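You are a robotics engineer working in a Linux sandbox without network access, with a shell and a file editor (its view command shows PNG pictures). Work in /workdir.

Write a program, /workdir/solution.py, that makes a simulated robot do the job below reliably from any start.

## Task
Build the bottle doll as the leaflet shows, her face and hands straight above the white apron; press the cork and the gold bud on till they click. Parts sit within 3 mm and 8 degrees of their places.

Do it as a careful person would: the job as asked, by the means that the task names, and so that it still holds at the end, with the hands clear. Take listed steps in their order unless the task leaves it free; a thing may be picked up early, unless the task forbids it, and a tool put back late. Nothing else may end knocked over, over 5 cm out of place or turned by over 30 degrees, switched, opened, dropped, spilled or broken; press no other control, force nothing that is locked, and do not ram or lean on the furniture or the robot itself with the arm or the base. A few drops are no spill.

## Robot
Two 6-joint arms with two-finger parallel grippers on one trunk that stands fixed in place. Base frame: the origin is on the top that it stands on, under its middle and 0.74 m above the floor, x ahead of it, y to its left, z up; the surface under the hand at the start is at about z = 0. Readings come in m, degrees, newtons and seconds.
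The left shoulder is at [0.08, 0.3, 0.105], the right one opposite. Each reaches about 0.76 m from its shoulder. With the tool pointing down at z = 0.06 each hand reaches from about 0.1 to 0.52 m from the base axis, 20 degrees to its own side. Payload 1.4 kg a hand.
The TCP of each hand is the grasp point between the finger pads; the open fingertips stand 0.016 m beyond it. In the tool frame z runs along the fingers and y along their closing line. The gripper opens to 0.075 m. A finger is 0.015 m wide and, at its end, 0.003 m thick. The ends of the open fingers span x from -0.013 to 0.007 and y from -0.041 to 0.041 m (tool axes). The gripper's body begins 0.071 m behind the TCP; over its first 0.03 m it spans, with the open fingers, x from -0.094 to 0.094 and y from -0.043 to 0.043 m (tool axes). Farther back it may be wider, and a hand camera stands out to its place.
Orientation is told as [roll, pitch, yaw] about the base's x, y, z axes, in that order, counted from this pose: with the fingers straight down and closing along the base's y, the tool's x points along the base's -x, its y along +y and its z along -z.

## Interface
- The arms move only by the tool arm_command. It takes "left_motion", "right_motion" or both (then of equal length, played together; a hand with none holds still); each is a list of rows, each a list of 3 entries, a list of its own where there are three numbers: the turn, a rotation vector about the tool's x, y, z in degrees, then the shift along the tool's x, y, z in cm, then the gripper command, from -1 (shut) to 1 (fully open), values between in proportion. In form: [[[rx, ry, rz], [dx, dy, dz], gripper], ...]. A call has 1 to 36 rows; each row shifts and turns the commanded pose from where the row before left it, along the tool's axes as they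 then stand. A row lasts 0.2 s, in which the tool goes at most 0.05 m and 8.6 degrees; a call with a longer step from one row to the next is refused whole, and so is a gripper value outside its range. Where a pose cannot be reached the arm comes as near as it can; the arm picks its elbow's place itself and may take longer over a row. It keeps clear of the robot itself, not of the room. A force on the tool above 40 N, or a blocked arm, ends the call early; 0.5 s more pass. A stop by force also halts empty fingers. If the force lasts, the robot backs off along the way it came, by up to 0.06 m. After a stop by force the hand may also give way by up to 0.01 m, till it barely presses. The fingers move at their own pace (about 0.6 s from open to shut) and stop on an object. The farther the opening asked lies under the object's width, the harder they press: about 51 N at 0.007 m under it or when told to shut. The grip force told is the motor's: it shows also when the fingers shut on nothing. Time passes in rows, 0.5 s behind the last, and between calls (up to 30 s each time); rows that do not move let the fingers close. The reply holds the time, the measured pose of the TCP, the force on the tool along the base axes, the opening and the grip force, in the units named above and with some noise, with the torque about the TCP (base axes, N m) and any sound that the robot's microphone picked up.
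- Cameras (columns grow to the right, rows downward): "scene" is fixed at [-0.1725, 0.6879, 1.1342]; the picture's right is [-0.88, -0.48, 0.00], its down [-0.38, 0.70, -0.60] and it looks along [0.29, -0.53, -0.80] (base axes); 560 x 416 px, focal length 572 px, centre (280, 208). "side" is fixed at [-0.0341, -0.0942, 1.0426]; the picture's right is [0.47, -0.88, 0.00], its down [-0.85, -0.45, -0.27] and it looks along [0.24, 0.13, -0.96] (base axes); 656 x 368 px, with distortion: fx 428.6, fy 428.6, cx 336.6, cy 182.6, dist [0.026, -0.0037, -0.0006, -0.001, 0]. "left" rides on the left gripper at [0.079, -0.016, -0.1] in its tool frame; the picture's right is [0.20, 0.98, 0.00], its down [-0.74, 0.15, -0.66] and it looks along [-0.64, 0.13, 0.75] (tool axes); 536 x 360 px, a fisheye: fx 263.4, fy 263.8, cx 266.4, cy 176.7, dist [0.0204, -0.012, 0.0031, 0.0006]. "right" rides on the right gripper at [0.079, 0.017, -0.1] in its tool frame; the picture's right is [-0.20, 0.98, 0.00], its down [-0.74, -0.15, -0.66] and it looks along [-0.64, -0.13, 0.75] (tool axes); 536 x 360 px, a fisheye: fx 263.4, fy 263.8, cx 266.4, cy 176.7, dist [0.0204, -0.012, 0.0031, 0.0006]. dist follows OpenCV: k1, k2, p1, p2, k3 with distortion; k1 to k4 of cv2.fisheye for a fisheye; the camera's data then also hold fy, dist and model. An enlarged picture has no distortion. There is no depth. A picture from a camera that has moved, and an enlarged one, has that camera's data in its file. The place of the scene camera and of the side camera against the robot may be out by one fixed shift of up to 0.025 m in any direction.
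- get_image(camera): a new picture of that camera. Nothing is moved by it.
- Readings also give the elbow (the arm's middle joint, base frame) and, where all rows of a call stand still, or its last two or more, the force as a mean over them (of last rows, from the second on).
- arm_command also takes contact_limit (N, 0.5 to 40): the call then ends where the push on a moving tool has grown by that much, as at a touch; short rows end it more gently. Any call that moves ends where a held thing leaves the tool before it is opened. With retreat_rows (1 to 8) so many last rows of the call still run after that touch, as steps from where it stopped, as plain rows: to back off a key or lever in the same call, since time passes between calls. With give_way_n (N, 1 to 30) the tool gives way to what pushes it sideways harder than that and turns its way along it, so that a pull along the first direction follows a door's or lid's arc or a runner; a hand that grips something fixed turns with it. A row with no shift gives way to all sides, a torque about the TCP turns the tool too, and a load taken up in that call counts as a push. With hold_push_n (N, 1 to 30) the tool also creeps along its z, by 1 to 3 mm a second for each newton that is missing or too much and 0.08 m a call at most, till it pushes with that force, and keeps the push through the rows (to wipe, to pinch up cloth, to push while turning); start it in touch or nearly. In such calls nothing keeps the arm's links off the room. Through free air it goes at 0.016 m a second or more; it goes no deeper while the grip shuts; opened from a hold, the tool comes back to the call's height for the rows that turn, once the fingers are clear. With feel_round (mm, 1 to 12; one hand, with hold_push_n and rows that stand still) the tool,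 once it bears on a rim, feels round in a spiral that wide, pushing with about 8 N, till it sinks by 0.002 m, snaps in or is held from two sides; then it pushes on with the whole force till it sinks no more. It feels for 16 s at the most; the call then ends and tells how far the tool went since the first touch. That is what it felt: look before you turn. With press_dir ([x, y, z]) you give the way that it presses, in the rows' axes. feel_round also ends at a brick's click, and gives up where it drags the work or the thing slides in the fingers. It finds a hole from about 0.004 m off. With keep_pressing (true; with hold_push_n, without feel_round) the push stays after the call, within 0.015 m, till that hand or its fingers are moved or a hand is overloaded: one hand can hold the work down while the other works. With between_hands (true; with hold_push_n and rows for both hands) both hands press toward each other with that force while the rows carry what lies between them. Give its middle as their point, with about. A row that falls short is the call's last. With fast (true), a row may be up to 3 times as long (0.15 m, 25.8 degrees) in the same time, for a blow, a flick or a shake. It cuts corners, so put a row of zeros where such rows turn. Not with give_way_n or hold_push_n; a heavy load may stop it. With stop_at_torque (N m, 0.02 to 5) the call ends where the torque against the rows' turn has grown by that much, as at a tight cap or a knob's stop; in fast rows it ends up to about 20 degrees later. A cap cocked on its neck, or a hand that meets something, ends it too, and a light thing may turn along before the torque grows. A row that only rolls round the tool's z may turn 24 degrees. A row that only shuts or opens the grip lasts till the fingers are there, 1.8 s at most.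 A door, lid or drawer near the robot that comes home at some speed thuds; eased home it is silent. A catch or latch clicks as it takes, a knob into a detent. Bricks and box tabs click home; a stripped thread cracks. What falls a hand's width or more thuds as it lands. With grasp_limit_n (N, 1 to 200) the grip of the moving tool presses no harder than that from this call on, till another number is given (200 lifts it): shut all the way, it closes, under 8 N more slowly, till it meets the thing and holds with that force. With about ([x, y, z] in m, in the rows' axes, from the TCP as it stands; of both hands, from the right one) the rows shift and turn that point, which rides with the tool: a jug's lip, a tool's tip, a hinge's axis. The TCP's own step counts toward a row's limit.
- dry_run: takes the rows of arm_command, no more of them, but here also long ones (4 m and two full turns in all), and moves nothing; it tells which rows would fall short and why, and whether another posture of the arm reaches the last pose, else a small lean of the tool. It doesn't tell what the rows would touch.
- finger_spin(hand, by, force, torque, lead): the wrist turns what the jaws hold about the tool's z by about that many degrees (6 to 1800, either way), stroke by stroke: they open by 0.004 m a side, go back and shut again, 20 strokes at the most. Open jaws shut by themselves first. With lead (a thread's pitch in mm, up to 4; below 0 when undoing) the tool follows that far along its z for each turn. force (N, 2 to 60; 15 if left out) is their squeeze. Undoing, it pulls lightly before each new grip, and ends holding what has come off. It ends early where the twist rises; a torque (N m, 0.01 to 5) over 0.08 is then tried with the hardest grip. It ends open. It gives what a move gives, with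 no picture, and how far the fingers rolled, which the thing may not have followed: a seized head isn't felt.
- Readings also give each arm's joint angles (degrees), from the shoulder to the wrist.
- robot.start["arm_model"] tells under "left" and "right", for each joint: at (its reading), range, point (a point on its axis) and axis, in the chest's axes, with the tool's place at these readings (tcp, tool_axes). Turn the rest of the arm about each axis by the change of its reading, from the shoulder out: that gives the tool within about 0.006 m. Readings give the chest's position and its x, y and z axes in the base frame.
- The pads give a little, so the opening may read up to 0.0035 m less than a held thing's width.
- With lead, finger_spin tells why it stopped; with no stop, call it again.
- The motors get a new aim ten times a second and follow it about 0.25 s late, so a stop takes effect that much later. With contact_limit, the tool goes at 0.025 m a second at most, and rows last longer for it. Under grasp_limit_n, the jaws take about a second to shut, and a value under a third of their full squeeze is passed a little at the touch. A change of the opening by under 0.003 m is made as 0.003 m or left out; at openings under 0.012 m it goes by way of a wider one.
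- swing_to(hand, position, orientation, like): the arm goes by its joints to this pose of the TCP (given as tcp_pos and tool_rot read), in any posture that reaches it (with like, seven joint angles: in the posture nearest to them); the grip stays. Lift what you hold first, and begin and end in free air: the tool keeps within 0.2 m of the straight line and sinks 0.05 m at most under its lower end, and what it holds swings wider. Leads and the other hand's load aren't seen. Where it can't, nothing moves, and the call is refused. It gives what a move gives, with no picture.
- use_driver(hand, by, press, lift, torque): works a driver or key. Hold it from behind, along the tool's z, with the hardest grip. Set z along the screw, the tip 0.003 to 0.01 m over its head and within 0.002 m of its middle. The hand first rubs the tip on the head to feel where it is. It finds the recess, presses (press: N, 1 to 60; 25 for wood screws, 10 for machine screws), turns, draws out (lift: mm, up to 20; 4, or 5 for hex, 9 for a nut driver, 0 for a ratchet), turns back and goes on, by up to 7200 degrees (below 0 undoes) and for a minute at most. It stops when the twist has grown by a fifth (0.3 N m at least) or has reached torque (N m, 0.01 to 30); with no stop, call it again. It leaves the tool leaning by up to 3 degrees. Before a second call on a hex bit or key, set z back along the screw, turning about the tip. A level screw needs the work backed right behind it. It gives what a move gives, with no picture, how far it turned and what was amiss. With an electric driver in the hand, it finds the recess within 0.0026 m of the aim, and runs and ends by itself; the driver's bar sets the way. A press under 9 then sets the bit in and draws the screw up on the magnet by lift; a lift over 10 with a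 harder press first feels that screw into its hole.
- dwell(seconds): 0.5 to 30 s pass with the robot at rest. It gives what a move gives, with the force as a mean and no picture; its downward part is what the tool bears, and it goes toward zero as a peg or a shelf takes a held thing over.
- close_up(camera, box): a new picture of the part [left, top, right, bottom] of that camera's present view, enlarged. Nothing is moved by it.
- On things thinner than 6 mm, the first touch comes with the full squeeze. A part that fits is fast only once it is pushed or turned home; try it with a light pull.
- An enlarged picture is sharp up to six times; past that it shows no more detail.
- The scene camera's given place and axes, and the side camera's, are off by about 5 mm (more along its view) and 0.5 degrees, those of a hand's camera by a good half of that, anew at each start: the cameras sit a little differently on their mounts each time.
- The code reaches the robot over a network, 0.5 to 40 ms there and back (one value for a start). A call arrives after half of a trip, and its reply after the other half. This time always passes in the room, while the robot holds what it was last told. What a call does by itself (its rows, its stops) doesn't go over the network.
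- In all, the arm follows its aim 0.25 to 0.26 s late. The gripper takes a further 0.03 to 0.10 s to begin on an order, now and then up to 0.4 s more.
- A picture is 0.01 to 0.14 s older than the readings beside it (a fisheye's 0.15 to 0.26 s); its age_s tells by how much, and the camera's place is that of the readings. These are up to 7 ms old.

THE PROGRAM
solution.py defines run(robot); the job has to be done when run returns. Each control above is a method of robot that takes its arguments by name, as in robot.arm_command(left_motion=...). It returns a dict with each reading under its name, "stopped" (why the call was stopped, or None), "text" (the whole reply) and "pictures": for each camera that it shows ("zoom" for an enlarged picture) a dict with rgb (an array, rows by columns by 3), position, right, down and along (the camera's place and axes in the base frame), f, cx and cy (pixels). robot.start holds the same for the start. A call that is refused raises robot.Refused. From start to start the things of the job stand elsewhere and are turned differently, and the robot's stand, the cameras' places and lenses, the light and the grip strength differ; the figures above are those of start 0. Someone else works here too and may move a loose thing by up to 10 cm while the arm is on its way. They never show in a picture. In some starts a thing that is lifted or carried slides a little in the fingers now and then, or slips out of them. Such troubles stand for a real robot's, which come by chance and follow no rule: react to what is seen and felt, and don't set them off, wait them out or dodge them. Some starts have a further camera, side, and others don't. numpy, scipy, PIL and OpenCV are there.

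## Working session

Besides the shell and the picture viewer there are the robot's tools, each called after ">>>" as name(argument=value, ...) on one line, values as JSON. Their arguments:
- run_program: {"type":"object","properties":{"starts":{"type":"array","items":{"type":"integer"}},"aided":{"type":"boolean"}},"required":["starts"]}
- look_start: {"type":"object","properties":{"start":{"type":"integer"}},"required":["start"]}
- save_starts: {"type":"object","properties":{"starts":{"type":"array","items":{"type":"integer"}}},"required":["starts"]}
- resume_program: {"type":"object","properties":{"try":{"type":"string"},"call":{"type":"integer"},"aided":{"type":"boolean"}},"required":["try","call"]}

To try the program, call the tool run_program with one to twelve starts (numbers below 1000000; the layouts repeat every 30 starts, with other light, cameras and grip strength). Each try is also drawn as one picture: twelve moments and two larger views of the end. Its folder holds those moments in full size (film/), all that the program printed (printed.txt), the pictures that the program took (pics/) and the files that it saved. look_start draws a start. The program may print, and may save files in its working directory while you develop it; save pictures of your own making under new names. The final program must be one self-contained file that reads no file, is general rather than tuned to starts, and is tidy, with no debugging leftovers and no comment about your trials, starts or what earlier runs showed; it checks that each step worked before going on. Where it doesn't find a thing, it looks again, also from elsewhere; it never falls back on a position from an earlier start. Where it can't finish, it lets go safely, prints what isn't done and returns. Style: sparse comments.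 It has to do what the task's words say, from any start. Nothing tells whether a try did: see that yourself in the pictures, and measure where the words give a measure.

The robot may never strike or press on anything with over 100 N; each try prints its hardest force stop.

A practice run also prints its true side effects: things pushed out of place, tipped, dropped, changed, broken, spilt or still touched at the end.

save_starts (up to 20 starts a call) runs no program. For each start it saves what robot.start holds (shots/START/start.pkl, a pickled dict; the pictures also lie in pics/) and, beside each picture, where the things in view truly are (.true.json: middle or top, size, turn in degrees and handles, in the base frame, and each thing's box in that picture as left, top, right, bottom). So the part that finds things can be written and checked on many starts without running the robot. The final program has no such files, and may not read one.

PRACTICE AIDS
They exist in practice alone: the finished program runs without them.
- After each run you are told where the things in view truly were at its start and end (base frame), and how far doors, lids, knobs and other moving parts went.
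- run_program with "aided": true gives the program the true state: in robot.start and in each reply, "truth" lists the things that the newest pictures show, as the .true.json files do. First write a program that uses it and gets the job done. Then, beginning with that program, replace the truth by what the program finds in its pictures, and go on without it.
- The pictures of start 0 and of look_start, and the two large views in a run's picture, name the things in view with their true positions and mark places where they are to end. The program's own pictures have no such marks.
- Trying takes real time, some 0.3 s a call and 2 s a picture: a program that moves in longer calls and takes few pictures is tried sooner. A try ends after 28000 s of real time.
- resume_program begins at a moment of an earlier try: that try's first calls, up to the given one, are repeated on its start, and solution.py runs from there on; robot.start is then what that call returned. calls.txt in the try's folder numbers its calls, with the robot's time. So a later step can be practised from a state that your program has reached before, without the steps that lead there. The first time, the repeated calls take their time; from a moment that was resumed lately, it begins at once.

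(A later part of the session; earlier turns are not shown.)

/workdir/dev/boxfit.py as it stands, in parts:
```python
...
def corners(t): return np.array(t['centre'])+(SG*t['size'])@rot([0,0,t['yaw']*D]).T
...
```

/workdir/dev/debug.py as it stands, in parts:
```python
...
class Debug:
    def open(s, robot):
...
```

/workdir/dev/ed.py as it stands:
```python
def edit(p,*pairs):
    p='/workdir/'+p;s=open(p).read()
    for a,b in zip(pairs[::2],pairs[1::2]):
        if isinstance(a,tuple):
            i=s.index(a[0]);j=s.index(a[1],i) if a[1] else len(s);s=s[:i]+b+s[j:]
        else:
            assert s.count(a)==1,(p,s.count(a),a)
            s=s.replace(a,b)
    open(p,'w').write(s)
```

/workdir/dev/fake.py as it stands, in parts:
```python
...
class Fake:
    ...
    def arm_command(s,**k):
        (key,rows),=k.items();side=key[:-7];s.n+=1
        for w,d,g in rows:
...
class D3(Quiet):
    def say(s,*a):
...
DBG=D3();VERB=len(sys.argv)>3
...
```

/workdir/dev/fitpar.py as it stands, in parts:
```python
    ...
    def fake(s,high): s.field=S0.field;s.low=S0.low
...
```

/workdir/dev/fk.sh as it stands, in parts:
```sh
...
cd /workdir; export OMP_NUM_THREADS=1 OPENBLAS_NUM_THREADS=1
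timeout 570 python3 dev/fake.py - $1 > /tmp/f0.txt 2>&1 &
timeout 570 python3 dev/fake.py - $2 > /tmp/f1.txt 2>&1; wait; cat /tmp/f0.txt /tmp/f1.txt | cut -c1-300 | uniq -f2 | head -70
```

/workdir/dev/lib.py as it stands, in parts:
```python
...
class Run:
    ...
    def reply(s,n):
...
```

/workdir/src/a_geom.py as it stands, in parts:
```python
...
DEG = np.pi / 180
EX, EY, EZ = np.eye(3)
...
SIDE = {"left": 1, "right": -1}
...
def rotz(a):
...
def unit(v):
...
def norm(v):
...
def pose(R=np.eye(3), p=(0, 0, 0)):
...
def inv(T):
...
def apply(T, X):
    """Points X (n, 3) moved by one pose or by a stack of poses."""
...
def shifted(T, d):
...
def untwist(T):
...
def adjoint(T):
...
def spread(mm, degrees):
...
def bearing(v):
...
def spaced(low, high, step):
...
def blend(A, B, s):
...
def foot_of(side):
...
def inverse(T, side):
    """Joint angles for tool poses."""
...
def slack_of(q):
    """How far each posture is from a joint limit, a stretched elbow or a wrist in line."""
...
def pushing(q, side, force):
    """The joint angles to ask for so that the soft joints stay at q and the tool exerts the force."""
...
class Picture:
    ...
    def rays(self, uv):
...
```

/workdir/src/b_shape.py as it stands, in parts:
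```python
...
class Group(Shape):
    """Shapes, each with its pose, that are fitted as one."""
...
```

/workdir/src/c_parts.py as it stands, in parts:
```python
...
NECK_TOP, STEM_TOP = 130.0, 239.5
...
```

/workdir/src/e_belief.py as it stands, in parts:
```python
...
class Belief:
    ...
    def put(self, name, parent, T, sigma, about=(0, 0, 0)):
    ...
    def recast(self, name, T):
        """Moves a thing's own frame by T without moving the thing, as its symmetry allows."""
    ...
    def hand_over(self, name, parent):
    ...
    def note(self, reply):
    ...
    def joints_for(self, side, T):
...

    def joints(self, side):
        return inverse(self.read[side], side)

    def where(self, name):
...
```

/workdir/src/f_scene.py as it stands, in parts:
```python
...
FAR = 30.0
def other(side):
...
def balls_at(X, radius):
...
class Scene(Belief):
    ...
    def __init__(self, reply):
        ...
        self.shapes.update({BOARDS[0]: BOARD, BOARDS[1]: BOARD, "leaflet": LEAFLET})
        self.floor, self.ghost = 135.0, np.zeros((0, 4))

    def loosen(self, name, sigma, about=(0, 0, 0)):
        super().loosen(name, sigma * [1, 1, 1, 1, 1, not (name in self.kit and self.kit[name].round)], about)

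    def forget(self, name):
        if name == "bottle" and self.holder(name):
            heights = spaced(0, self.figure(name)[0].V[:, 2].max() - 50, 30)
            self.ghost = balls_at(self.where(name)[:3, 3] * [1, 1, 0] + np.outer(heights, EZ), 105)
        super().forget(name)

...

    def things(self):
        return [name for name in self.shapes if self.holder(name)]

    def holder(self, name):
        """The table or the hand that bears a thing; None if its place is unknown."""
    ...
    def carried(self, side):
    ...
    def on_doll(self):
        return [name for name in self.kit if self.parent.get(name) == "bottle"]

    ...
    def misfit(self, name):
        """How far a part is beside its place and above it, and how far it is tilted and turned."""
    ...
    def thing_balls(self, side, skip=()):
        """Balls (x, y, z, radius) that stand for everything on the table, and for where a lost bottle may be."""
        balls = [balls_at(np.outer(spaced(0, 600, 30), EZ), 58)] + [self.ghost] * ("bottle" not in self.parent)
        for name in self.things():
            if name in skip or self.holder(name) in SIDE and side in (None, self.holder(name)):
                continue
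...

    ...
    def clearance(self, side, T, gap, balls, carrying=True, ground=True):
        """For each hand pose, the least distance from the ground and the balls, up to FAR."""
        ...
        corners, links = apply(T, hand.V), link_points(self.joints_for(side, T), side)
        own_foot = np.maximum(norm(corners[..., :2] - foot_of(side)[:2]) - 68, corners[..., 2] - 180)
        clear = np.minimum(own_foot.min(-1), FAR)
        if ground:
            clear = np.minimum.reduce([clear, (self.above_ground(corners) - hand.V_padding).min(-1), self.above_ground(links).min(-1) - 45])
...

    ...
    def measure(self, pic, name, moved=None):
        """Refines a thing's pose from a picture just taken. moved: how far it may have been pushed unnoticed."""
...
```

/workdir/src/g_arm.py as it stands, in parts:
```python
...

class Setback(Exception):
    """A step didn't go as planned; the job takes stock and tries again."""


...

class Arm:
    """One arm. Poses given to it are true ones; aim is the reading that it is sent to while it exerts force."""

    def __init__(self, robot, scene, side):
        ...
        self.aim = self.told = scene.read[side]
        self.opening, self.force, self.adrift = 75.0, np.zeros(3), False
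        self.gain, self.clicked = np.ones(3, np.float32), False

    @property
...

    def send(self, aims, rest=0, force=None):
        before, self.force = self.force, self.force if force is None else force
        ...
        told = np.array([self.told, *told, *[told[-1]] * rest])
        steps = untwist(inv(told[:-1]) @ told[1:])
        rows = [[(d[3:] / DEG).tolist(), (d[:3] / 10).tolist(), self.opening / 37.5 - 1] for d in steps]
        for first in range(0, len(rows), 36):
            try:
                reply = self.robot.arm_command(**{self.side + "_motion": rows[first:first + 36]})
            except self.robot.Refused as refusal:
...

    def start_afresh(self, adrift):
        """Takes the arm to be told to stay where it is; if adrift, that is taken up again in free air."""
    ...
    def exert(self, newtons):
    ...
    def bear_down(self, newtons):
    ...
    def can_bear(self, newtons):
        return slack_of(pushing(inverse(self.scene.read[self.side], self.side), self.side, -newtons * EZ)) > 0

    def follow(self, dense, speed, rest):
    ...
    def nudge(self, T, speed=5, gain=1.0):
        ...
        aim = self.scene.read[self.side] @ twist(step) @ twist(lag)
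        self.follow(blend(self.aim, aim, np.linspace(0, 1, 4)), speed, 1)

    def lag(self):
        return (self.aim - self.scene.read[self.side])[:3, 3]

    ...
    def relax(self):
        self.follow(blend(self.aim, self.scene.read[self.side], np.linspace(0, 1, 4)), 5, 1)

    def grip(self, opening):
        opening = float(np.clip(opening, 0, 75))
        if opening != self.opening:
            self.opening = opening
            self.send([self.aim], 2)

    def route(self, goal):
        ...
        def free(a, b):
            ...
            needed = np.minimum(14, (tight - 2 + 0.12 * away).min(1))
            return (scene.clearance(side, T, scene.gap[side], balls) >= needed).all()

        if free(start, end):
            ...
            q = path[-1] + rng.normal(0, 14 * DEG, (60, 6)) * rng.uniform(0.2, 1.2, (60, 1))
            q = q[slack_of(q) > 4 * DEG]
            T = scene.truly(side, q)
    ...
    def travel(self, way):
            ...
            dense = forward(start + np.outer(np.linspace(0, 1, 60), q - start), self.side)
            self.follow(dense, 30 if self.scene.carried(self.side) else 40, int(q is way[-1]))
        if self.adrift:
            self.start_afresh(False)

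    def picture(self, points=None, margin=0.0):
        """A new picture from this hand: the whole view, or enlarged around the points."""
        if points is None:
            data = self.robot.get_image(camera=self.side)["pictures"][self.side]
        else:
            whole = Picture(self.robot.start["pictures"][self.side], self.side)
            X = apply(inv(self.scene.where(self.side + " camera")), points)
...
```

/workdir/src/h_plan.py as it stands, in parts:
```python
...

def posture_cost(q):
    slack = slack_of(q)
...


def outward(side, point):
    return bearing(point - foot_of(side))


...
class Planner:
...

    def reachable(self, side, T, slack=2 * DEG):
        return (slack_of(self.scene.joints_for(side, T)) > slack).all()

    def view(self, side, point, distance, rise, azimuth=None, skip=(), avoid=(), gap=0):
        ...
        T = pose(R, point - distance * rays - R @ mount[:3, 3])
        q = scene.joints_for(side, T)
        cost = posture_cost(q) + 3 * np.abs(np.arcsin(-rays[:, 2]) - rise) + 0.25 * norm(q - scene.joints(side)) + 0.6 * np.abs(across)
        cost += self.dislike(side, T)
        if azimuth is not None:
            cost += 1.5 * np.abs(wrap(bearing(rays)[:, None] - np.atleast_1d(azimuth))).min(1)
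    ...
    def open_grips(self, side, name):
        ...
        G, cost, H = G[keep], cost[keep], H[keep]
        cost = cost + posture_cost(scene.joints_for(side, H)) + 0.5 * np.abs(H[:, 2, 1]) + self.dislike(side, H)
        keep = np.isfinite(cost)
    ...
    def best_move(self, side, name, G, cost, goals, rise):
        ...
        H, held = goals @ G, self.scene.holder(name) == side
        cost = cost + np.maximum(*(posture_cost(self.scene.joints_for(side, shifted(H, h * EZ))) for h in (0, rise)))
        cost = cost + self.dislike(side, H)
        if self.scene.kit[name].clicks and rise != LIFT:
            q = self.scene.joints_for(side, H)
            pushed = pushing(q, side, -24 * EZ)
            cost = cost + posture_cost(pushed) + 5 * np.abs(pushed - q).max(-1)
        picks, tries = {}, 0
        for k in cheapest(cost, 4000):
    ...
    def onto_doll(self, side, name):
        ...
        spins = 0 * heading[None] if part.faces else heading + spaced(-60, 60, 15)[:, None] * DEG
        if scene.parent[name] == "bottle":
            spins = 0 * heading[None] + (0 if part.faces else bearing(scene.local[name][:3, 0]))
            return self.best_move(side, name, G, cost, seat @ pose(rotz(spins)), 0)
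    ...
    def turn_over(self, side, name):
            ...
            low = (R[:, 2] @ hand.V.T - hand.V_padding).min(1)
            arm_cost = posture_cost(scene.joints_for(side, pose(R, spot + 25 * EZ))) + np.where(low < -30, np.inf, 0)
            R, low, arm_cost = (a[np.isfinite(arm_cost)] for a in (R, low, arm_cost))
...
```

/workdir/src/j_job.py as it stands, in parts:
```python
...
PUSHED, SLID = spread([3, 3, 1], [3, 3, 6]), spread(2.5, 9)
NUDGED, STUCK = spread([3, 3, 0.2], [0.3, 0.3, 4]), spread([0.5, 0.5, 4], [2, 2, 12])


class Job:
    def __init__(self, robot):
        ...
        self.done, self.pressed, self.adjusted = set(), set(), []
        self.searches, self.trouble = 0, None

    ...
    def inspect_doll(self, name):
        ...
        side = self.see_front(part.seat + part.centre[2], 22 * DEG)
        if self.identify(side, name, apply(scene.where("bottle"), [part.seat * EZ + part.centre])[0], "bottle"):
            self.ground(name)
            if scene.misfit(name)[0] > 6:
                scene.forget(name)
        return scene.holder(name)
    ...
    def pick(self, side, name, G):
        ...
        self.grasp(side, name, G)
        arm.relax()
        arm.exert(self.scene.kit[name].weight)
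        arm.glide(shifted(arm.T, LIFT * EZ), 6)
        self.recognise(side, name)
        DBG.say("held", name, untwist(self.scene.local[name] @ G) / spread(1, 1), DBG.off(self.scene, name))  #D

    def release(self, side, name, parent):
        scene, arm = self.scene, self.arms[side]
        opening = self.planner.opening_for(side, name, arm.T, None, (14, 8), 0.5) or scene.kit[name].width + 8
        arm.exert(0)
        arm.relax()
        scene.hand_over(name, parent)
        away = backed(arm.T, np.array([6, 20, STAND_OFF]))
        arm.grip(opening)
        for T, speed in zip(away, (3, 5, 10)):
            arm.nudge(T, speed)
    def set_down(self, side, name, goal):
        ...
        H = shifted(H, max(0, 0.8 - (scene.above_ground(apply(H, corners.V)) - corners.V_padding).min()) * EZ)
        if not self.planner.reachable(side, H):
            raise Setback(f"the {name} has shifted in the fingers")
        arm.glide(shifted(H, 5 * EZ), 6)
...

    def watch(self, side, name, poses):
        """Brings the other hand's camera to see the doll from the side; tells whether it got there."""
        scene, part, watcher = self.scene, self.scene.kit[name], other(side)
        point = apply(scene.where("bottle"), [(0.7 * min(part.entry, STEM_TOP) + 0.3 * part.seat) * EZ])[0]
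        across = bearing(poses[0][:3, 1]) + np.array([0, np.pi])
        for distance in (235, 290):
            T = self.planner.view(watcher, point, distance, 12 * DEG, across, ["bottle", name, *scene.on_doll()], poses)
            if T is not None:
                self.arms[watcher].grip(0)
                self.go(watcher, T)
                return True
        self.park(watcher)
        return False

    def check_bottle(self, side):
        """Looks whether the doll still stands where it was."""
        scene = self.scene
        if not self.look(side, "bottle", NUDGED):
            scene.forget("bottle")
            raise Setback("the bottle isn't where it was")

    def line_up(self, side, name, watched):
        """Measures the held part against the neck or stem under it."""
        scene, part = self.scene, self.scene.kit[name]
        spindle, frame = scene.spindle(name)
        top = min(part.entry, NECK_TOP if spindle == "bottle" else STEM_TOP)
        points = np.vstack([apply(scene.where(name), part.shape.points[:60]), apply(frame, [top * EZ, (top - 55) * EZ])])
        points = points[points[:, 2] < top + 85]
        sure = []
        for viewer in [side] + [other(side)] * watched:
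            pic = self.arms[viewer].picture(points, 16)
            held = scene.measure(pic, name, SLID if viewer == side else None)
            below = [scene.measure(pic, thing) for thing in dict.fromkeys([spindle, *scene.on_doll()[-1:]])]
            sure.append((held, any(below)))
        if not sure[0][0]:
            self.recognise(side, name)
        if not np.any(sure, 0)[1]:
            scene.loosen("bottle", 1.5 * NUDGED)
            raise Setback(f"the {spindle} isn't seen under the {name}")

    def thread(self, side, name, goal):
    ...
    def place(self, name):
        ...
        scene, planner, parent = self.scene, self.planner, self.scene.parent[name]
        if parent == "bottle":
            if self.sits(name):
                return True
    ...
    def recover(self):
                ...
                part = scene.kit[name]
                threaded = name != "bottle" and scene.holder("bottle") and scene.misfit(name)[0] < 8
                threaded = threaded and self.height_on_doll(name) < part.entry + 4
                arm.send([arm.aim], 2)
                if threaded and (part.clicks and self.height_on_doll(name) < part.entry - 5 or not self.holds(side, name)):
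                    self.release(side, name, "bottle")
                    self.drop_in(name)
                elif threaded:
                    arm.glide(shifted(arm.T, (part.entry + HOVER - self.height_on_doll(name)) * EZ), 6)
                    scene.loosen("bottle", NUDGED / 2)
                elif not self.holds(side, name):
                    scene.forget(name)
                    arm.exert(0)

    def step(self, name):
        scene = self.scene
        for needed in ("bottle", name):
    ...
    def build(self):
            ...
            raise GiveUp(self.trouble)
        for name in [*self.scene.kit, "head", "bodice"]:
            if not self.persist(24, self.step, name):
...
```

```bash
cd /workdir && cat > /tmp/e1.py <<'EOF'
exec(open('/workdir/dev/ed.py').read())
edit('src/e_belief.py',
'''    def loosen(self, name, sigma, about=(0, 0, 0)):
        A = adjoint(pose(p=about)) * sigma
        self.P[self.at[name], self.at[name]] += A @ A.T
''','''    def loosen(self, name, sigma, about=(0, 0, 0)):
        self.allow(name, np.diag(sigma), about)

    def allow(self, name, motions, about):
        """Allows for a thing having made any mix of these motions about a point of its own."""
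        A = adjoint(pose(p=about)) @ np.transpose(motions)
        self.P[self.at[name], self.at[name]] += A @ A.T
''',
'''    def joints(self, side):
''','''    def slack(self, side, q):
        """Commands are held to the limits by the readings, and the joints meet their stops at their true angles."""
        return np.minimum(slack_of(q), slack_of(q + self.error[side][:6]) - 0.5 * DEG)

    def joints(self, side):
''')

edit('src/f_scene.py',
'self.floor, self.ghost = 135.0, np.zeros((0, 4))','self.floor, self.ghosts = 135.0, {}',
('    def forget(self, name):','    def things(self):'),
'''    def doubt_depth(self, side, name):
        """Allows for what one camera sees poorly: how far off a held part is, and how it leans that way."""
        grip = inv(self.local[name])[:3, 3]
        ray = unit(grip - (inv(self.where(name)) @ self.where(side + " camera"))[:3, 3])
        self.allow(name, [np.r_[1.8 * ray, 0 * EZ], np.r_[0 * EZ, 1.5 * DEG * unit(np.cross(ray, EZ))]], grip)

    def forget(self, name):
        """Gives a thing up for lost; till it is found, the hands keep away from where the doll may reach."""
        self.ghosts.pop(name, None)
        if self.holder(name) and self.holder("bottle") and self.misfit(name)[0] < 30:
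            low, high, radius = (0, 200 if self.on_doll() else 80, 105) if name == "bottle" else (80, STEM_TOP, 25)
            self.ghosts[name] = balls_at(self.where("bottle")[:3, 3] * [1, 1, 0] + np.outer(spaced(low, high, 20), EZ), radius)
        super().forget(name)

    def figure(self, name):
        """A thing's shape together with what sits firmly on it, and the names of all that."""
        riders = [rider for rider in self.kit if self.parent.get(rider) == name and rider != "cork"]
        members = [(self.shapes[name], pose())] + [(self.shapes[rider], self.local[rider]) for rider in riders]
        return Group(members) if riders else self.shapes[name], [name] + riders

''',
'''if self.parent.get(name) == "bottle"]''','''if self.parent.get(name) in ("bottle", "cork")]''',
'''        balls = [balls_at(np.outer(spaced(0, 600, 30), EZ), 58)] + [self.ghost] * ("bottle" not in self.parent)
''','''        balls = [balls_at(np.outer(spaced(0, 600, 30), EZ), 58)]
        balls += [ghost for name, ghost in self.ghosts.items() if name not in self.parent]
''',
'and for where a lost bottle may be','and for where lost things may be',
'''        own_foot = np.maximum(norm(corners[..., :2] - foot_of(side)[:2]) - 68, corners[..., 2] - 180)
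        clear = np.minimum(own_foot.min(-1), FAR)
''','''        x, y, z = np.moveaxis(corners - foot_of(side) * [1, 1, 0], -1, 0)
        own_foot = np.maximum(np.hypot(x, np.maximum(np.abs(y) - 55 * np.clip(1 - z / 130, 0, 1), 0)) - 68, z - 180)
        clear = np.minimum(own_foot.min(-1), FAR)
''')

edit('src/g_arm.py',
'''class Arm:
''','''def row_steps(poses):
    """Twists that lead through the poses, none longer than a row may be."""
    for A, B in zip(poses, poses[1:]):
        whole = untwist(inv(A) @ B)
        way = blend(A, B, np.linspace(0, 1, 2 + int(max(norm(whole[:3]) / 49, norm(whole[3:]) / (8.5 * DEG)))))
        yield from untwist(inv(way[:-1]) @ way[1:])


class Arm:
''',
'''class Setback(''','''FIRM, GENTLE = 200, 5


class Setback(''',
'''        self.opening, self.force, self.adrift = 75.0, np.zeros(3), False
        self.gain, self.clicked = np.ones(3, np.float32), False
''','''        self.opening, self.squeeze, self.force, self.adrift = 75.0, FIRM, np.zeros(3), False
        self.gain, self.clicked, self.sag, self.blocked = np.ones(3, np.float32), False, 0.0, []
''',
'def send(self, aims, rest=0, force=None):','def send(self, aims, rest=0, force=None, **options):',
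'''        steps = untwist(inv(told[:-1]) @ told[1:])
        rows = [[(d[3:] / DEG).tolist(), (d[:3] / 10).tolist(), self.opening / 37.5 - 1] for d in steps]
''','''        rows = [[(d[3:] / DEG).tolist(), (d[:3] / 10).tolist(), self.opening / 37.5 - 1] for d in row_steps(told)]
''',
'''rows[first:first + 36]})''','''rows[first:first + 36]}, **options)''',
'''        return slack_of(pushing(inverse(self.scene.read[self.side], self.side), self.side, -newtons * EZ)) > 0
''','''        q = self.scene.joints(self.side)
        asked = pushing(q, self.side, -newtons * EZ)
        return slack_of(asked) > 0 and np.abs(asked - q).max() < 22 * DEG
''',
'''        self.follow(blend(self.aim, aim, np.linspace(0, 1, 4)), speed, 1)
''','''        self.follow(blend(self.aim, aim, np.linspace(0, 1, 4)), speed, 1)
        if abs((self.T - T)[2, 3]) < 1.2:
            self.sag = np.clip(self.lag()[2], 0, 7)
''',
'''        self.follow(blend(self.aim, self.scene.read[self.side], np.linspace(0, 1, 4)), 5, 1)

    def grip(self, opening):
        opening = float(np.clip(opening, 0, 75))
        if opening != self.opening:
            self.opening = opening
            self.send([self.aim], 2)
''','''        """Stops pushing on what the hand touches."""
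        self.exert(0)
        self.follow(blend(self.aim, shifted(self.scene.read[self.side], self.sag * EZ), np.linspace(0, 1, 4)), 5, 1)

    def grip(self, opening, squeeze=FIRM):
        opening, options = float(np.clip(opening, 0, 75)), {"grasp_limit_n": squeeze} if squeeze != self.squeeze else {}
        if opening != self.opening or options:
            self.opening, self.squeeze = opening, squeeze
            self.send([self.aim], 2, **options)
''',
'''            return (scene.clearance(side, T, scene.gap[side], balls) >= needed).all()
''','''            if any(norm(q - posture).min() < 9 * DEG for posture in self.blocked):
                return False
            return (scene.clearance(side, T, scene.gap[side], balls) >= needed).all()
''',
'q = q[slack_of(q) > 4 * DEG]','q = q[scene.slack(side, q) > 4 * DEG]',
'''            self.follow(dense, 30 if self.scene.carried(self.side) else 40, int(q is way[-1]))
        if self.adrift:
            self.start_afresh(False)
''','''            try:
                self.follow(dense, 30 if self.scene.carried(self.side) else 40, int(q is way[-1]))
            except Setback:
                now = self.scene.joints(self.side)
                self.blocked = self.blocked[-2:] + [now + 10 * DEG * unit(q - now)] * bool(norm(q - now) > 20 * DEG)
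                raise
        self.sag = 0.0
        if self.adrift:
            self.start_afresh(False)
''')

edit('src/h_plan.py',
('def posture_cost(q):','def outward('),'',
'''    def reachable(self, side, T, slack=2 * DEG):
        return (slack_of(self.scene.joints_for(side, T)) > slack).all()
''','''    def reachable(self, side, T):
        return (self.scene.slack(side, self.scene.joints_for(side, T)) > 2 * DEG).all()

    def posture_cost(self, side, T):
        q = self.scene.joints_for(side, T)
        slack = self.scene.slack(side, q)
        return np.where(slack > 3 * DEG, 4 * DEG / np.maximum(slack, 0.01) + 0.12 * (q[..., 4] ** 2 + q[..., 5] ** 2), np.inf)

    def pressing_cost(self, side, T):
        """A cost for how far the soft joints have to be bent to press down from there."""
        q = self.scene.joints_for(side, T)
        asked = pushing(q, side, -24 * EZ)
        return np.where(slack_of(asked) > 3 * DEG, 4 * DEG / np.maximum(slack_of(asked), 0.01) + 5 * np.abs(asked - q).max(-1), np.inf)
''',
'''        q = scene.joints_for(side, T)
        cost = posture_cost(q) + 3 * np.abs(np.arcsin(-rays[:, 2]) - rise) + 0.25 * norm(q - scene.joints(side)) + 0.6 * np.abs(across)
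        cost += self.dislike(side, T)
''','''        cost = self.posture_cost(side, T) + 3 * np.abs(np.arcsin(-rays[:, 2]) - rise) + 0.6 * np.abs(across)
        cost += 0.25 * norm(scene.joints_for(side, T) - scene.joints(side)) + self.dislike(side, T)
''',
'cost + posture_cost(scene.joints_for(side, H)) + 0.5','cost + self.posture_cost(side, H) + 0.5',
'(posture_cost(self.scene.joints_for(side, shifted(H, h * EZ))) for h','(self.posture_cost(side, shifted(H, h * EZ)) for h',
'''            q = self.scene.joints_for(side, H)
            pushed = pushing(q, side, -24 * EZ)
            cost = cost + posture_cost(pushed) + 5 * np.abs(pushed - q).max(-1)
''','''            cost = cost + self.pressing_cost(side, H)
''',
'posture_cost(scene.joints_for(side, pose(R, spot + 25 * EZ)))','self.posture_cost(side, pose(R, spot + 25 * EZ))',
'''        if scene.parent[name] == "bottle":
            spins =''','''        if name in scene.on_doll():
            spins =''')

edit('src/j_job.py',
'''spread([0.5, 0.5, 4], [2, 2, 12])
''','''spread([0.5, 0.5, 4], [2, 2, 12])
STILL, SWAYED = spread(0.2, 0.3), spread(0, 1.5)
''',
'self.searches, self.trouble = 0, None','self.searches, self.trouble, self.threaded = 0, None, None',
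'''        if self.identify(side, name, apply(scene.where("bottle"), [part.seat * EZ + part.centre])[0], "bottle"):
            self.ground(name)
            if scene.misfit(name)[0] > 6:
''','''        spindle, frame = scene.spindle(name)
        if self.identify(side, name, apply(frame, [part.seat * EZ + part.centre])[0], spindle):
            self.ground(name)
            if part.round:
                scene.recast(name, pose(rotz(-bearing(scene.local[name][:3, 0]))))
            if scene.misfit(name)[0] > 9:
''',
'''        arm.exert(0)
        arm.relax()
        scene.hand_over(name, parent)
        away = backed(arm.T, np.array([6, 20, STAND_OFF]))
        arm.grip(opening)
''','''        arm.relax()
        if parent == "table":
            scene.hand_over(name, parent)
        else:
            self.drop_in(name)
        away = backed(arm.T, np.array([6, 20, STAND_OFF]))
        arm.grip(opening, arm.squeeze)
''',
'''        if not self.planner.reachable(side, H):
            raise Setback(f"the {name} has shifted''','''        if not self.planner.reachable(side, backed(H, np.array([0, STAND_OFF]))):
            raise Setback(f"the {name} has shifted''',
('    def watch(self','    # Steps'),
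'''    def watch(self, side, name, poses):
        """Brings the other hand's camera to see the doll from the side, clear of these poses of this hand."""
        scene, part, watcher = self.scene, self.scene.kit[name], other(side)
        top = STEM_TOP if part.entry == STEM_TOP else NECK_TOP
        point = apply(scene.where("bottle"), [(0.9 * top + 0.1 * part.seat + 8) * EZ])[0]
        across = bearing(poses[0][:3, 1]) + np.array([0, np.pi])
        for distance in (235, 290):
            T = self.planner.view(watcher, point, distance, 12 * DEG, across, ["bottle", name, *scene.on_doll()], poses)
            if T is not None:
                self.arms[watcher].grip(0)
                self.go(watcher, T)
                return self.check_doll(watcher, scene.spindle(name)[0])
        self.park(watcher)

    def watchers(self, side):
        return [] if self.parked(other(side)) else [other(side)]

    def look_at_spindle(self, side, spindle):
        return self.look(side, spindle, NUDGED if spindle == "bottle" else STILL)

    def check_doll(self, side, spindle="bottle"):
        """Looks whether the doll still stands where it was."""
        if not self.look_at_spindle(side, spindle):
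            self.scene.forget("bottle")
            raise Setback("the doll isn't where it was")

    def line_up(self, side, name):
        """Measures the held part against the neck or stem under it."""
        scene, part = self.scene, self.scene.kit[name]
        spindle, frame = scene.spindle(name)
        top = min(part.entry, NECK_TOP if spindle == "bottle" else STEM_TOP)
        points = np.vstack([apply(scene.where(name), part.shape.points[:60]), apply(frame, [top * EZ, (top - 55) * EZ])])
        points = points[points[:, 2] < top + 85]
        sure = []
        for viewer in [side] + self.watchers(side):
            pic = self.arms[viewer].picture(points, 16)
            if viewer != side:
                scene.doubt_depth(side, name)
            held = scene.measure(pic, name, SLID if viewer == side else None)
            below = [scene.measure(pic, thing) for thing in dict.fromkeys([spindle, *scene.on_doll()[-1:]])]
            sure.append((held, any(below)))
        if not sure[0][0]:
            self.recognise(side, name)
        if not np.any(sure, 0)[1]:
            scene.loosen("bottle", 1.5 * NUDGED)
            raise Setback(f"the {spindle} isn't seen under the {name}")

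    def guide(self, name, goal):
        """A function that gives the hand's pose for the held part at a height on its neck or stem."""
        scene = self.scene
        turn = rotz(bearing((inv(scene.spindle(name)[1]) @ goal)[:3, 0]))
        return lambda height: scene.spindle(name)[1] @ pose(turn, height * EZ) @ inv(scene.local[name])

    def thread(self, side, name, goal):
        scene, arm, part, hand_at = self.scene, self.arms[side], self.scene.kit[name], self.guide(name, goal)

        def sweep():
            return [hand_at(h) for h in np.linspace(part.entry + HOVER, part.seat, 4)] + [backed(hand_at(part.seat), STAND_OFF)]

        for _ in range(2):
            self.watch(side, name, sweep())
            self.go(side, hand_at(part.entry + HOVER), 0 if self.watchers(side) else STAND_OFF)
            if self.watchers(side):
                break
        for height in (6, 2):
            self.line_up(side, name)
            if not self.planner.reachable(side, np.array(sweep())):
                raise Setback(f"the {name} has shifted in the fingers")
            arm.nudge(hand_at(part.entry + height))
            mouth = apply(scene.local[name], [(min(part.entry, NECK_TOP) - part.entry) * (name == "cork") * EZ])[0]
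            arm.settle(hand_at(part.entry + height), (0.2 + 0.15 * height, 1.2), mouth)
        DBG.say("aligned", name, "watched", bool(self.watchers(side)), (inv(scene.spindle(name)[1]) @ scene.where(name))[:3, 3], "lag", arm.lag(), DBG.off(scene, name), "|", DBG.off(scene, "bottle"))  #D
        free = self.descend(side, name, hand_at, part.entry - (4 if part.clicks else 8))
        self.look(side, name, SLID)
        if self.height_on_doll(name) > part.entry - (4.5 if not part.clicks else 0 if free else 2):
            self.planner.shun(side, arm.T)
            raise Setback(f"the {name} sticks")
        self.seat(side, name, hand_at)

    def height_on_doll(self, name):
        return (inv(self.scene.where("bottle")) @ self.scene.where(name))[2, 3]

    def descend(self, side, name, hand_at, bottom):
        """Moves the held part down its neck or stem; tells whether nothing has held it up."""
        arm, part, height = self.arms[side], self.scene.kit[name], self.height_on_doll(name)
        while height > bottom:
            height = max(height - (3 if height > part.entry - 5.5 else 10 if height > part.seat + 14 else 4), bottom)
            arm.nudge(hand_at(height), 3.5)
            DBG.note("lower", round(height, 1), round(self.height_on_doll(name) - height, 1), (inv(self.scene.spindle(name)[1]) @ self.scene.where(name))[:2, 3], "lag", arm.lag(), self.scene.reply[side + "_contact_force"], self.scene.gap[side])  #D
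            if self.height_on_doll(name) > height + 2 and arm.lag()[2] < -4.2:
                return False
        return True

    def seat(self, side, name, hand_at):
        """Brings a part that is on its neck or stem down to its seat, and lets go."""
        arm, part = self.arms[side], self.scene.kit[name]
        self.threaded = name
        if not part.clicks:
            arm.grip(0, GENTLE)
            for _ in range(3):
                if self.descend(side, name, hand_at, part.seat + 0.3) or self.height_on_doll(name) < part.seat + 9:
                    break
                arm.relax()
                arm.nudge(hand_at(self.height_on_doll(name) + 4))
        elif name not in self.pressed:
            self.press(side, name)
        DBG.say("seated", name, np.array(self.scene.misfit(name)) / [1, 1, DEG, DEG], name in self.pressed, DBG.off(self.scene, name), "|", DBG.off(self.scene, "bottle"))  #D
        if name == "bud" and name in self.pressed:
            self.straighten(side)
        self.release(side, name, "doll")
        for watcher in self.watchers(side):
            self.look_at_spindle(watcher, self.scene.spindle(name)[0])
            self.look(watcher, name, STUCK)

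    def press(self, side, name):
        """Pushes harder and harder till the part clicks, then eases off."""
        arm, newtons, most = self.arms[side], 0.0, 24 if name == "bud" and name not in self.adjusted else 33
        arm.clicked = False
        try:
            while not arm.clicked and newtons < most and arm.can_bear(newtons + 3) and self.scene.misfit(name)[1] > -14:
                newtons += 1.5 if newtons < 3 else 3
                arm.bear_down(newtons)
                DBG.note("press", newtons, np.array(self.scene.misfit(name)) / [1, 1, DEG, DEG], "lag", arm.lag(), self.scene.reply[side + "_contact_force"], arm.clicked, self.scene.gap[side])  #D
            for less in np.arange(newtons - 6, 0, -6):
                arm.bear_down(less)
        finally:
            if arm.clicked or newtons > 29:
                self.pressed.add(name)
            else:
                self.planner.shun(side, arm.T)

    def straighten(self, side):
        """The cork has play in the neck: stands its stem upright by the bud in the hand."""
        scene, arm = self.scene, self.arms[side]
        arm.relax()
        arm.grip(0, GENTLE)
        for _ in range(3):
            scene.loosen("cork", SWAYED)
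            for viewer in [side] + self.watchers(side):
                self.look_at_spindle(viewer, "cork")
            off = ((scene.spindle("bud")[1] - scene.where("bottle")) @ [0, 0, STEM_TOP, 1])[:3] * [1, 1, 0]
            DBG.say("lean", off, DBG.off(scene, "bud"))  #D
            if not 0.9 < norm(off) < 12:
                break
            arm.settle(shifted(arm.T, -off), (0.4, 2))
            scene.put("cork", "bottle", pose(p=NECK_TOP * EZ), spread([0.3, 0.3, 0.5], 0.3))

    def drop_in(self, name):
        """Takes a part that is let go on the neck or stem to come to rest on its seat."""
        scene, part = self.scene, self.scene.kit[name]
        spindle, frame = scene.spindle(name)
        spin = 0 if part.round else bearing((inv(frame) @ scene.where(name))[:3, 0])
        rest = inv(scene.where(spindle)) @ frame @ pose(rotz(spin), part.seat * EZ)
        scene.put(name, spindle, rest, spread([0.4, 0.4, 0.7], [1, 1, 4]))
        scene.loosen("bottle", spread([1.5, 1.5, 0.02], [0.05, 0.05, 2]))
        if "cork" in scene.on_doll():
            scene.loosen("cork", SWAYED)
        self.threaded = None

    def adjust(self, name):
        """Takes hold of a part on the doll again, to turn it, press it home or set it straight."""
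        scene = self.scene
        self.adjusted.append(name)
        moves = {side: self.planner.onto_doll(side, name) for side in SIDE}
        if not any(moves.values()):
            raise Setback(f"the {name} can't be gripped on the doll")
        side = min((side for side in SIDE if moves[side]), key=lambda side: moves[side][0])
        _, G, goal = moves[side]
        hand_at = self.guide(name, goal)
        if name == "bud":
            self.watch(side, name, backed(goal @ G, np.array([0, STAND_OFF])))
        else:
            self.park(other(side))
        self.grasp(side, name, G)
        self.threaded = name
        self.recognise(side, name)
        if name not in self.pressed:
            self.arms[side].settle(hand_at(self.height_on_doll(name) + 0.5), (1, 1.5))
        self.seat(side, name, hand_at)

    def see_doll(self, side, height, rise, azimuth):
        """Looks at the doll from as near that direction as the hand gets; tells whether it has a view."""
        scene = self.scene
        T = self.planner.view(side, apply(scene.where("bottle"), [height * EZ])[0], 260, rise, azimuth, ["bottle", *scene.on_doll()])
        if T is None or scene.carried(side):
            return False
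        self.arms[side].grip(0)
        self.go(side, T)
        self.check_doll(side)
        if "cork" in scene.on_doll():
            self.look_at_spindle(side, "cork")
        return True

    def see_front(self, height, rise):
        """Looks at the doll's front with a free hand; tells which."""
        doll = self.scene.where("bottle")
        for side in sorted(SIDE, key=lambda side: doll[:3, 0] @ unit(doll[:3, 3] - foot_of(side))):
            if self.see_doll(side, height, rise, bearing(-doll[:3, 0])):
                return side
        raise Setback("there is no view of the bottle")

    def sits(self, name):
        """Tells whether a part on the doll sits as it should; each try at bettering that makes it less fussy."""
        scene, part = self.scene, self.scene.kit[name]
        height = max(0.75 * part.seat + 15, part.seat + part.shape.V[:, 2].max() - 70)
        if not self.look(side := self.see_front(height, 22 * DEG), name, STUCK):
            self.planner.shun(side, self.arms[side].T)
            scene.forget(name)
            if not self.inspect_doll(name):
                raise Setback(f"the {name} isn't on the doll")
        elif name == "bud":
            sight = bearing(scene.where("bottle")[:3, 3] - scene.where(side + " camera")[:3, 3])
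            self.see_doll(other(side), height - 15, 15 * DEG, sight + np.array([-0.5, 0.5]) * np.pi)
        beside, above, tilt, turn = scene.misfit(name)
        DBG.say("sits", name, np.array([beside, above, tilt / DEG, turn / DEG]), DBG.off(scene, name), "|", DBG.off(scene, "bottle"))  #D
        leeway = min(0.7 + 0.15 * (self.adjusted.count(name) + (name in self.done)), 1)
        if above > 3.3 * leeway:
            self.pressed.discard(name)
        if part.clicks and name not in self.pressed:
            return False
        return beside < (2.7 * leeway if name == "bud" else 9) and abs(above) < 3.3 * leeway and abs(turn) < 6 * DEG * leeway

''',
'''        if parent == "bottle":
            if self.sits(name):''','''        if name in scene.on_doll():
            if self.sits(name):''',
('                threaded = name != "bottle"','    def step(self'),
'''                arm.send([arm.aim], 2)
                over_doll = name != "bottle" and scene.holder("bottle") and scene.misfit(name)[0] < 12
                rise = part.entry + HOVER - self.height_on_doll(name) if over_doll else -np.inf
                if name == self.threaded or rise > -5 and not self.holds(side, name):
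                    self.release(side, name, "doll")
                elif rise > 3:
                    arm.glide(shifted(arm.T, rise * EZ), 6)
                    scene.loosen("bottle", NUDGED / 2)
                elif not self.holds(side, name):
                    scene.forget(name)
                    arm.exert(0)

''',
'"head", "bodice"]','"head", "bodice", "bud"]')
edit('dev/fake.py',"(key,rows),=k.items()","k.pop('grasp_limit_n',0);(key,rows),=k.items()")
EOF
python3 /tmp/e1.py && python3 dev/build.py dev && (time bash dev/fk.sh 0,1,2,16 3,7,8,24)
```

```text
2641 lines
0 70s 579s 367 [310.   0.] t0, sd, sash 1.11, bodic 1.24, neckl 1.43, cork 1.83, lean30 dq7, head 1.2, pad 1.55, large 0.82, small None, small 1.04, bud 3.19, lean38 dq12
1 65s 641s 396 [300.4  39.7] t0, sd, sash 1.05, bodic 1.17, neckl 1.43, cork 1.81, lean30 dq7, head None, head None, t4, sd, head 1.08, pad 1.75, large 0.78, small 1.55, bud 3.19, lean38 dq12
2 72s 656s 407 [310.   0.] t0, sd, sash 1.06, bodic 1.14, neckl 1.43, cork 1.84, lean30 dq7, head 1.15, pad 1.46, large 2.49, small None, t89, sd, small 0.84, bud 2.93, lean53 dq10
   41 SETBACK the small pot can't be gripped
16 41s 439s 276 [310.   0.] t0, sd, sash 1.07, bodic 1.19, neckl 1.43, cork 1.84, lean30 dq7, head 1.46, pad 0.98, large 0.76, small None, small None, FAIL small pot
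3 64s 642s 396 [310.  -0.] t0, sd, t0, sd, sash 1.14, bodic 1.13, neckl 1.44, cork 1.84, lean30 dq7, head 1.07, pad 1.94, large 0.94, small 1.41, bud 3.15, lean38 dq12
7 51s 559s 359 [310.3   0.3] NOVIEW pad, t0, sd, sash 1.05, bodic 1.22, neckl 1.43, cork 1.84, lean30 dq7, head 1.27, pad 1.03, large 1.89, small 1.03, bud 3.11, lean38 dq12
8 56s 717s 443 [310.3  -0.3] t0, sd, sash 1.05, bodic 1.12, neckl 1.44, cork 1.84, lean30 dq7, head None, t99, sd, head None, t38, sd, head None, t4, sd, head 1.01, pad 1.57, large 0.74, small 1.4, bud 3.01, lean38 dq12
24 51s 601s 376 [310.4   0.3] t0, sd, sash 1.06, bodic 1.14, neckl 1.43, cork 1.84, lean30 dq7, head 1.0, pad 1.14, large 1.37, small 1.14, bud 3.02, lean38 dq12
real	4m16.394s
user	7m51.527s
sys	0m5.585s
```

```bash
cd /workdir && python3 - <<'EOF'
import json,glob
for n in (16,7):
    out={}
    for f in glob.glob(f'shots/{n}/pics/*.true.json'):
        for t in json.load(open(f))['things']: out[t['name']]=t
    for k,t in out.items(): print(n,k,t['centre'],t.get('tilt'),t.get('yaw'),t.get('size'))
EOF
python3 - <<'EOF'
import cv2,numpy as np
a=[cv2.resize(cv2.imread(f'/workdir/shots/{n}/pics/000_scene.png'),None,fx=1.5,fy=1.5,interpolation=cv2.INTER_CUBIC) for n in (16,7)]
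h=min(x.shape[0] for x in a)
cv2.imwrite('/tmp/a.png',np.hstack([x[:h] for x in a]))
EOF
```

```text
16 dress bottle [0.335, 0.096, 0.065] 0 169.0 [0.056, 0.056, 0.13]
16 yarn sash [0.322, 0.364, 0.023] 0 97.0 [0.042, 0.042, 0.01]
16 bodice [0.348, 0.28, 0.032] 0 -58.0 [0.076, 0.048, 0.029]
16 pearl necklace [0.416, 0.376, 0.023] 0 97.0 [0.044, 0.044, 0.009]
16 doll head [0.29, -0.207, 0.036] 0 34.0 [0.039, 0.051, 0.036]
16 yarn pad [0.29, -0.32, 0.013] 45 179.0 [0.029, 0.028, 0.008]
16 large water pot [0.391, -0.241, 0.032] 0 -165.0 [0.042, 0.04, 0.028]
16 small water pot [0.261, -0.092, 0.014] 30 -173.0 [0.032, 0.03, 0.022]
16 long-stemmed cork [0.462, 0.29, 0.066] 0 97.0 [0.025, 0.025, 0.122]
16 gold bud [0.336, -0.191, 0.029] 0 107.0 [0.017, 0.016, 0.022]
16 bodice board [0.392, 0.327, 0.009] 0 -83.0 [0.2, 0.24, 0.018]
16 bead board [0.341, -0.189, 0.014] 0 -73.0 [0.2, 0.24, 0.028]
16 doll leaflet [0.653, 0.161, 0.133] 0 -89.0 [0.42, 0.193, 0.265]
16 yellow t-shirt [0.583, 0.669, 0.032] None None None
7 dress bottle [0.345, 0.07, 0.065] 0 105.0 [0.056, 0.056, 0.13]
7 yarn sash [0.31, 0.307, 0.023] 0 86.0 [0.042, 0.042, 0.01]
7 bodice [0.321, 0.219, 0.032] 0 -69.0 [0.076, 0.048, 0.029]
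7 pearl necklace [0.405, 0.301, 0.023] 0 86.0 [0.044, 0.044, 0.009]
7 doll head [0.288, -0.122, 0.036] 0 45.0 [0.039, 0.051, 0.036]
7 yarn pad [0.247, -0.304, 0.014] 59 165.0 [0.029, 0.028, 0.008]
7 large water pot [0.169, -0.226, 0.032] 0 82.0 [0.042, 0.04, 0.028]
7 small water pot [0.381, -0.231, 0.029] 0 84.0 [0.032, 0.03, 0.022]
7 long-stemmed cork [0.434, 0.209, 0.066] 0 86.0 [0.025, 0.025, 0.122]
7 gold bud [0.264, -0.198, 0.029] 0 88.0 [0.017, 0.016, 0.022]
7 bodice board [0.372, 0.258, 0.009] 0 -94.0 [0.2, 0.24, 0.018]
7 bead board [0.269, -0.198, 0.014] 0 -92.0 [0.2, 0.24, 0.028]
7 yellow t-shirt [0.583, 0.569, 0.032] None None None
7 doll leaflet [0.641, 0.044, 0.133] 0 -94.0 [0.42, 0.193, 0.265]
```

View /tmp/a.png

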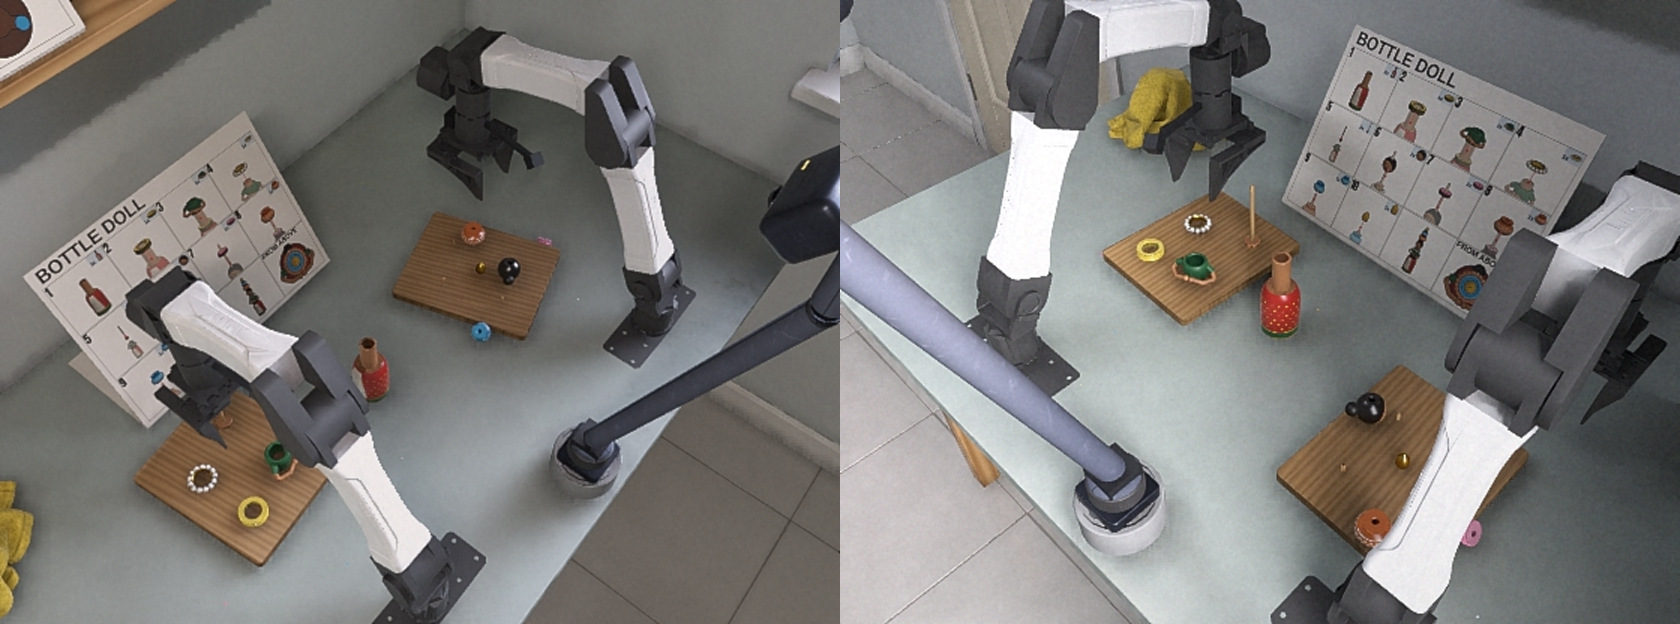

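```bash
cd /workdir && cat dev/bid.sh && (time timeout 560 bash dev/bid.sh) 2>&1 | tail -25 | cut -c1-200
```

```text
export OMP_NUM_THREADS=1 OPENBLAS_NUM_THREADS=1; cd /workdir; (timeout 570 python3 dev/bid.py 0 "$1" > /tmp/b0.txt 2>&1 & timeout 570 python3 dev/bid.py 1 "$1" > /tmp/b1.txt 2>&1; wait); cat /tmp/b0.txt /tmp/b1.txt | cut -c1-240
BAD 014_start60 22 small pot was True now True sc 0.26 pt 0.68 off [-2.7 -1.4  0.8] tilt 140/0 dy -0 spot [ -5.3  -2.8 -11. ] 2.0s [(0.25, 0.26, 140), (0.24, 0.22, 13), (0.22, 0.23, 159), (0.22, 0.23,
BAD 014_start60 100 cork was True now False sc 0.20 pt 0.71 off [ -0.5  23.5 -20. ] tilt 84/87 dy 0 spot [ 21.2 -60.8 -23. ] 2.0s [(0.62, 0.2, 84), (0.52, 0.19, 104), (0.3, 0.23, 85), (0.24, 0.13, 82)
BAD 014_start61 18 head was True now True sc 0.28 pt 0.81 off [0.9 1.8 2.1] tilt 102/39 dy -0 spot [  3.8  -1.6 -17. ] 3.1s [(0.3, 0.28, 102), (0.3, 0.27, 0), (0.27, 0.26, 75), (0.26, 0.31, 57)]
BAD 014_start78 147 bud was True now False sc 0.13 pt 0.74 off [ 504.4  544.5 -228.8] tilt 125/0 dy 0 spot [ 459.7  506.6 -242. ] 3.3s [(0.12, 0.13, 125), (0.11, 0.16, 107), (0.1, 0.11, 136), (0.1, 0.
BAD 014_start84 82 head was False now False sc 0.09 pt 0.61 off [-1.4 14.1 -5.4] tilt 156/0 dy -2 spot [-33.6  76.7 -18. ] 2.2s [(0.09, 0.09, 156), (0.01, 0.13, 8), (-0.07, 0.08, 148), (-0.08, 0.11, 1
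92 bad 5
BAD 014_start60 95 cork was False now True sc 0.40 pt 0.79 off [-137.1    4.4  -16.2] tilt 92/87 dy 0 spot [-132.1   -4.1  -41. ] 3.4s [(0.62, 0.4, 92), (0.33, 0.41, 100), (0.26, 0.14, 3), (0.1, 0.14,
BAD 014_start62 154 bud was False now True sc 0.26 pt 0.67 off [ 1.  -2.9 -1.5] tilt 28/0 dy -0 spot [ -5.8  -4.8 -11. ] 1.5s [(0.26, 0.26, 28), (0.26, 0.26, 28), (0.25, 0.26, 28), (0.23, 0.23, 32)]
BAD 014_start62 177 bud was True now False sc 0.25 pt 0.81 off [ 492.9  507.9 -225.7] tilt 82/0 dy -0 spot [ 440.1  476.  -242. ] 4.4s [(0.17, 0.25, 82), (0.16, 0.15, 83), (0.12, 0.18, 103), (0.1, 0.1
BAD 014_start63 173 bud was True now False sc 0.18 pt 0.76 off [ 509.1  527.8 -232.9] tilt 103/0 dy 0 spot [ 463.4  494.9 -242. ] 4.5s [(0.12, 0.18, 103), (0.11, 0.18, 103), (0.11, 0.11, 165), (0.07, 
BAD 014_start75 159 bud was True now False sc 0.55 pt 0.40 off [ 496.1  514.5 -234. ] tilt 103/1 dy -0 spot [ 459.1  482.3 -242. ] 2.4s [(0.75, 0.55, 103), (0.59, 0.47, 113), (-0.75, 0.57, 128), (-0.7
BAD 014_start76 41 bodice was True now True sc 0.36 pt 0.74 off [ 4.1 -0.5  0.5] tilt 0/0 dy 27 spot [-54.7 -24.3 -14. ] 2.9s [(0.39, 0.36, 0), (0.34, 0.36, 0), (0.13, 0.2, 170), (0.09, 0.18, 98)]
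104 bad 6

real	4m24.833s
user	7m53.443s
sys	0m3.452s
```

```bash
cd /workdir && C=3 S=420 python3 dev/show.py 014_start60 22r 22 && cp /tmp/a.png /tmp/b.png && C=3 S=420 python3 dev/show.py 014_start61 18r 18 && python3 - <<'EOF'
import cv2,numpy as np
a,b=cv2.imread('/tmp/a.png'),cv2.imread('/tmp/b.png')
cv2.imwrite('/tmp/a.png',np.hstack([b[:420,:840],a[:420,:840]]))
EOF
grep -n "small pot" runs/014_start60/notes.txt | head -5 | cut -c1-220; grep -n "head" runs/014_start61/notes.txt | head -12 | cut -c1-220
```

```text
8:[52 120s c51] found small pot off[-2.6 -1.6  0. ] tilt 0.0/0
5:[44 96s c40] found head off[0.9 1.7 2.3] tilt 87.8/39 dyaw -12.6
48:[272 414s c98] plan head right None
49:[285 439s c103] grasp head right open 61 off[ 0.6 -1.   1.3] tilt 87.8/39 dyaw -12.1 miss [-1.6 -0.3 -0. ] lag [ 0.  -0.5  0.6] lean 40
51:[289 444s c103] held head [ 2.9  0.5 -0.9  1.7 -4.3  0.1] off[ 1.8 -1.8  0.9] tilt 91.3/39 dyaw -14.6
52:[300 463s c105] SETBACK the head isn't as it was
53:[300 463s c106] plan head right 0.71
54:[306 476s c107] grasp head right open 61 off[ 2.8 -3.2  1.2] tilt 27.4/39 dyaw -2.0 miss [-0.3  0.6 -0.3] lag [ 0.5 -0.3 -0.4] lean 25
56:[310 481s c108] held head [ 0.3  0.1  0.2  1.1  2.  -1.2] off[ 2.2 -3.1  0.7] tilt 29.6/39 dyaw -2.3
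57:[323 498s c111] aligned head watched True [  0.   -0.4 241.5] lag [ 1.5 -1.7  2.3] off[ 1.1 -1.2  0.6] tilt 0.6/1 dyaw -0.9 | off[ 3.1  0.4 -0.1] tilt 0.2/0 dyaw -0.0
58:[332 511s c111] SETBACK the head sticks
61:[344 533s c113] plan head right 1.27
64:[347 539s c114] plan head right 1.64
```

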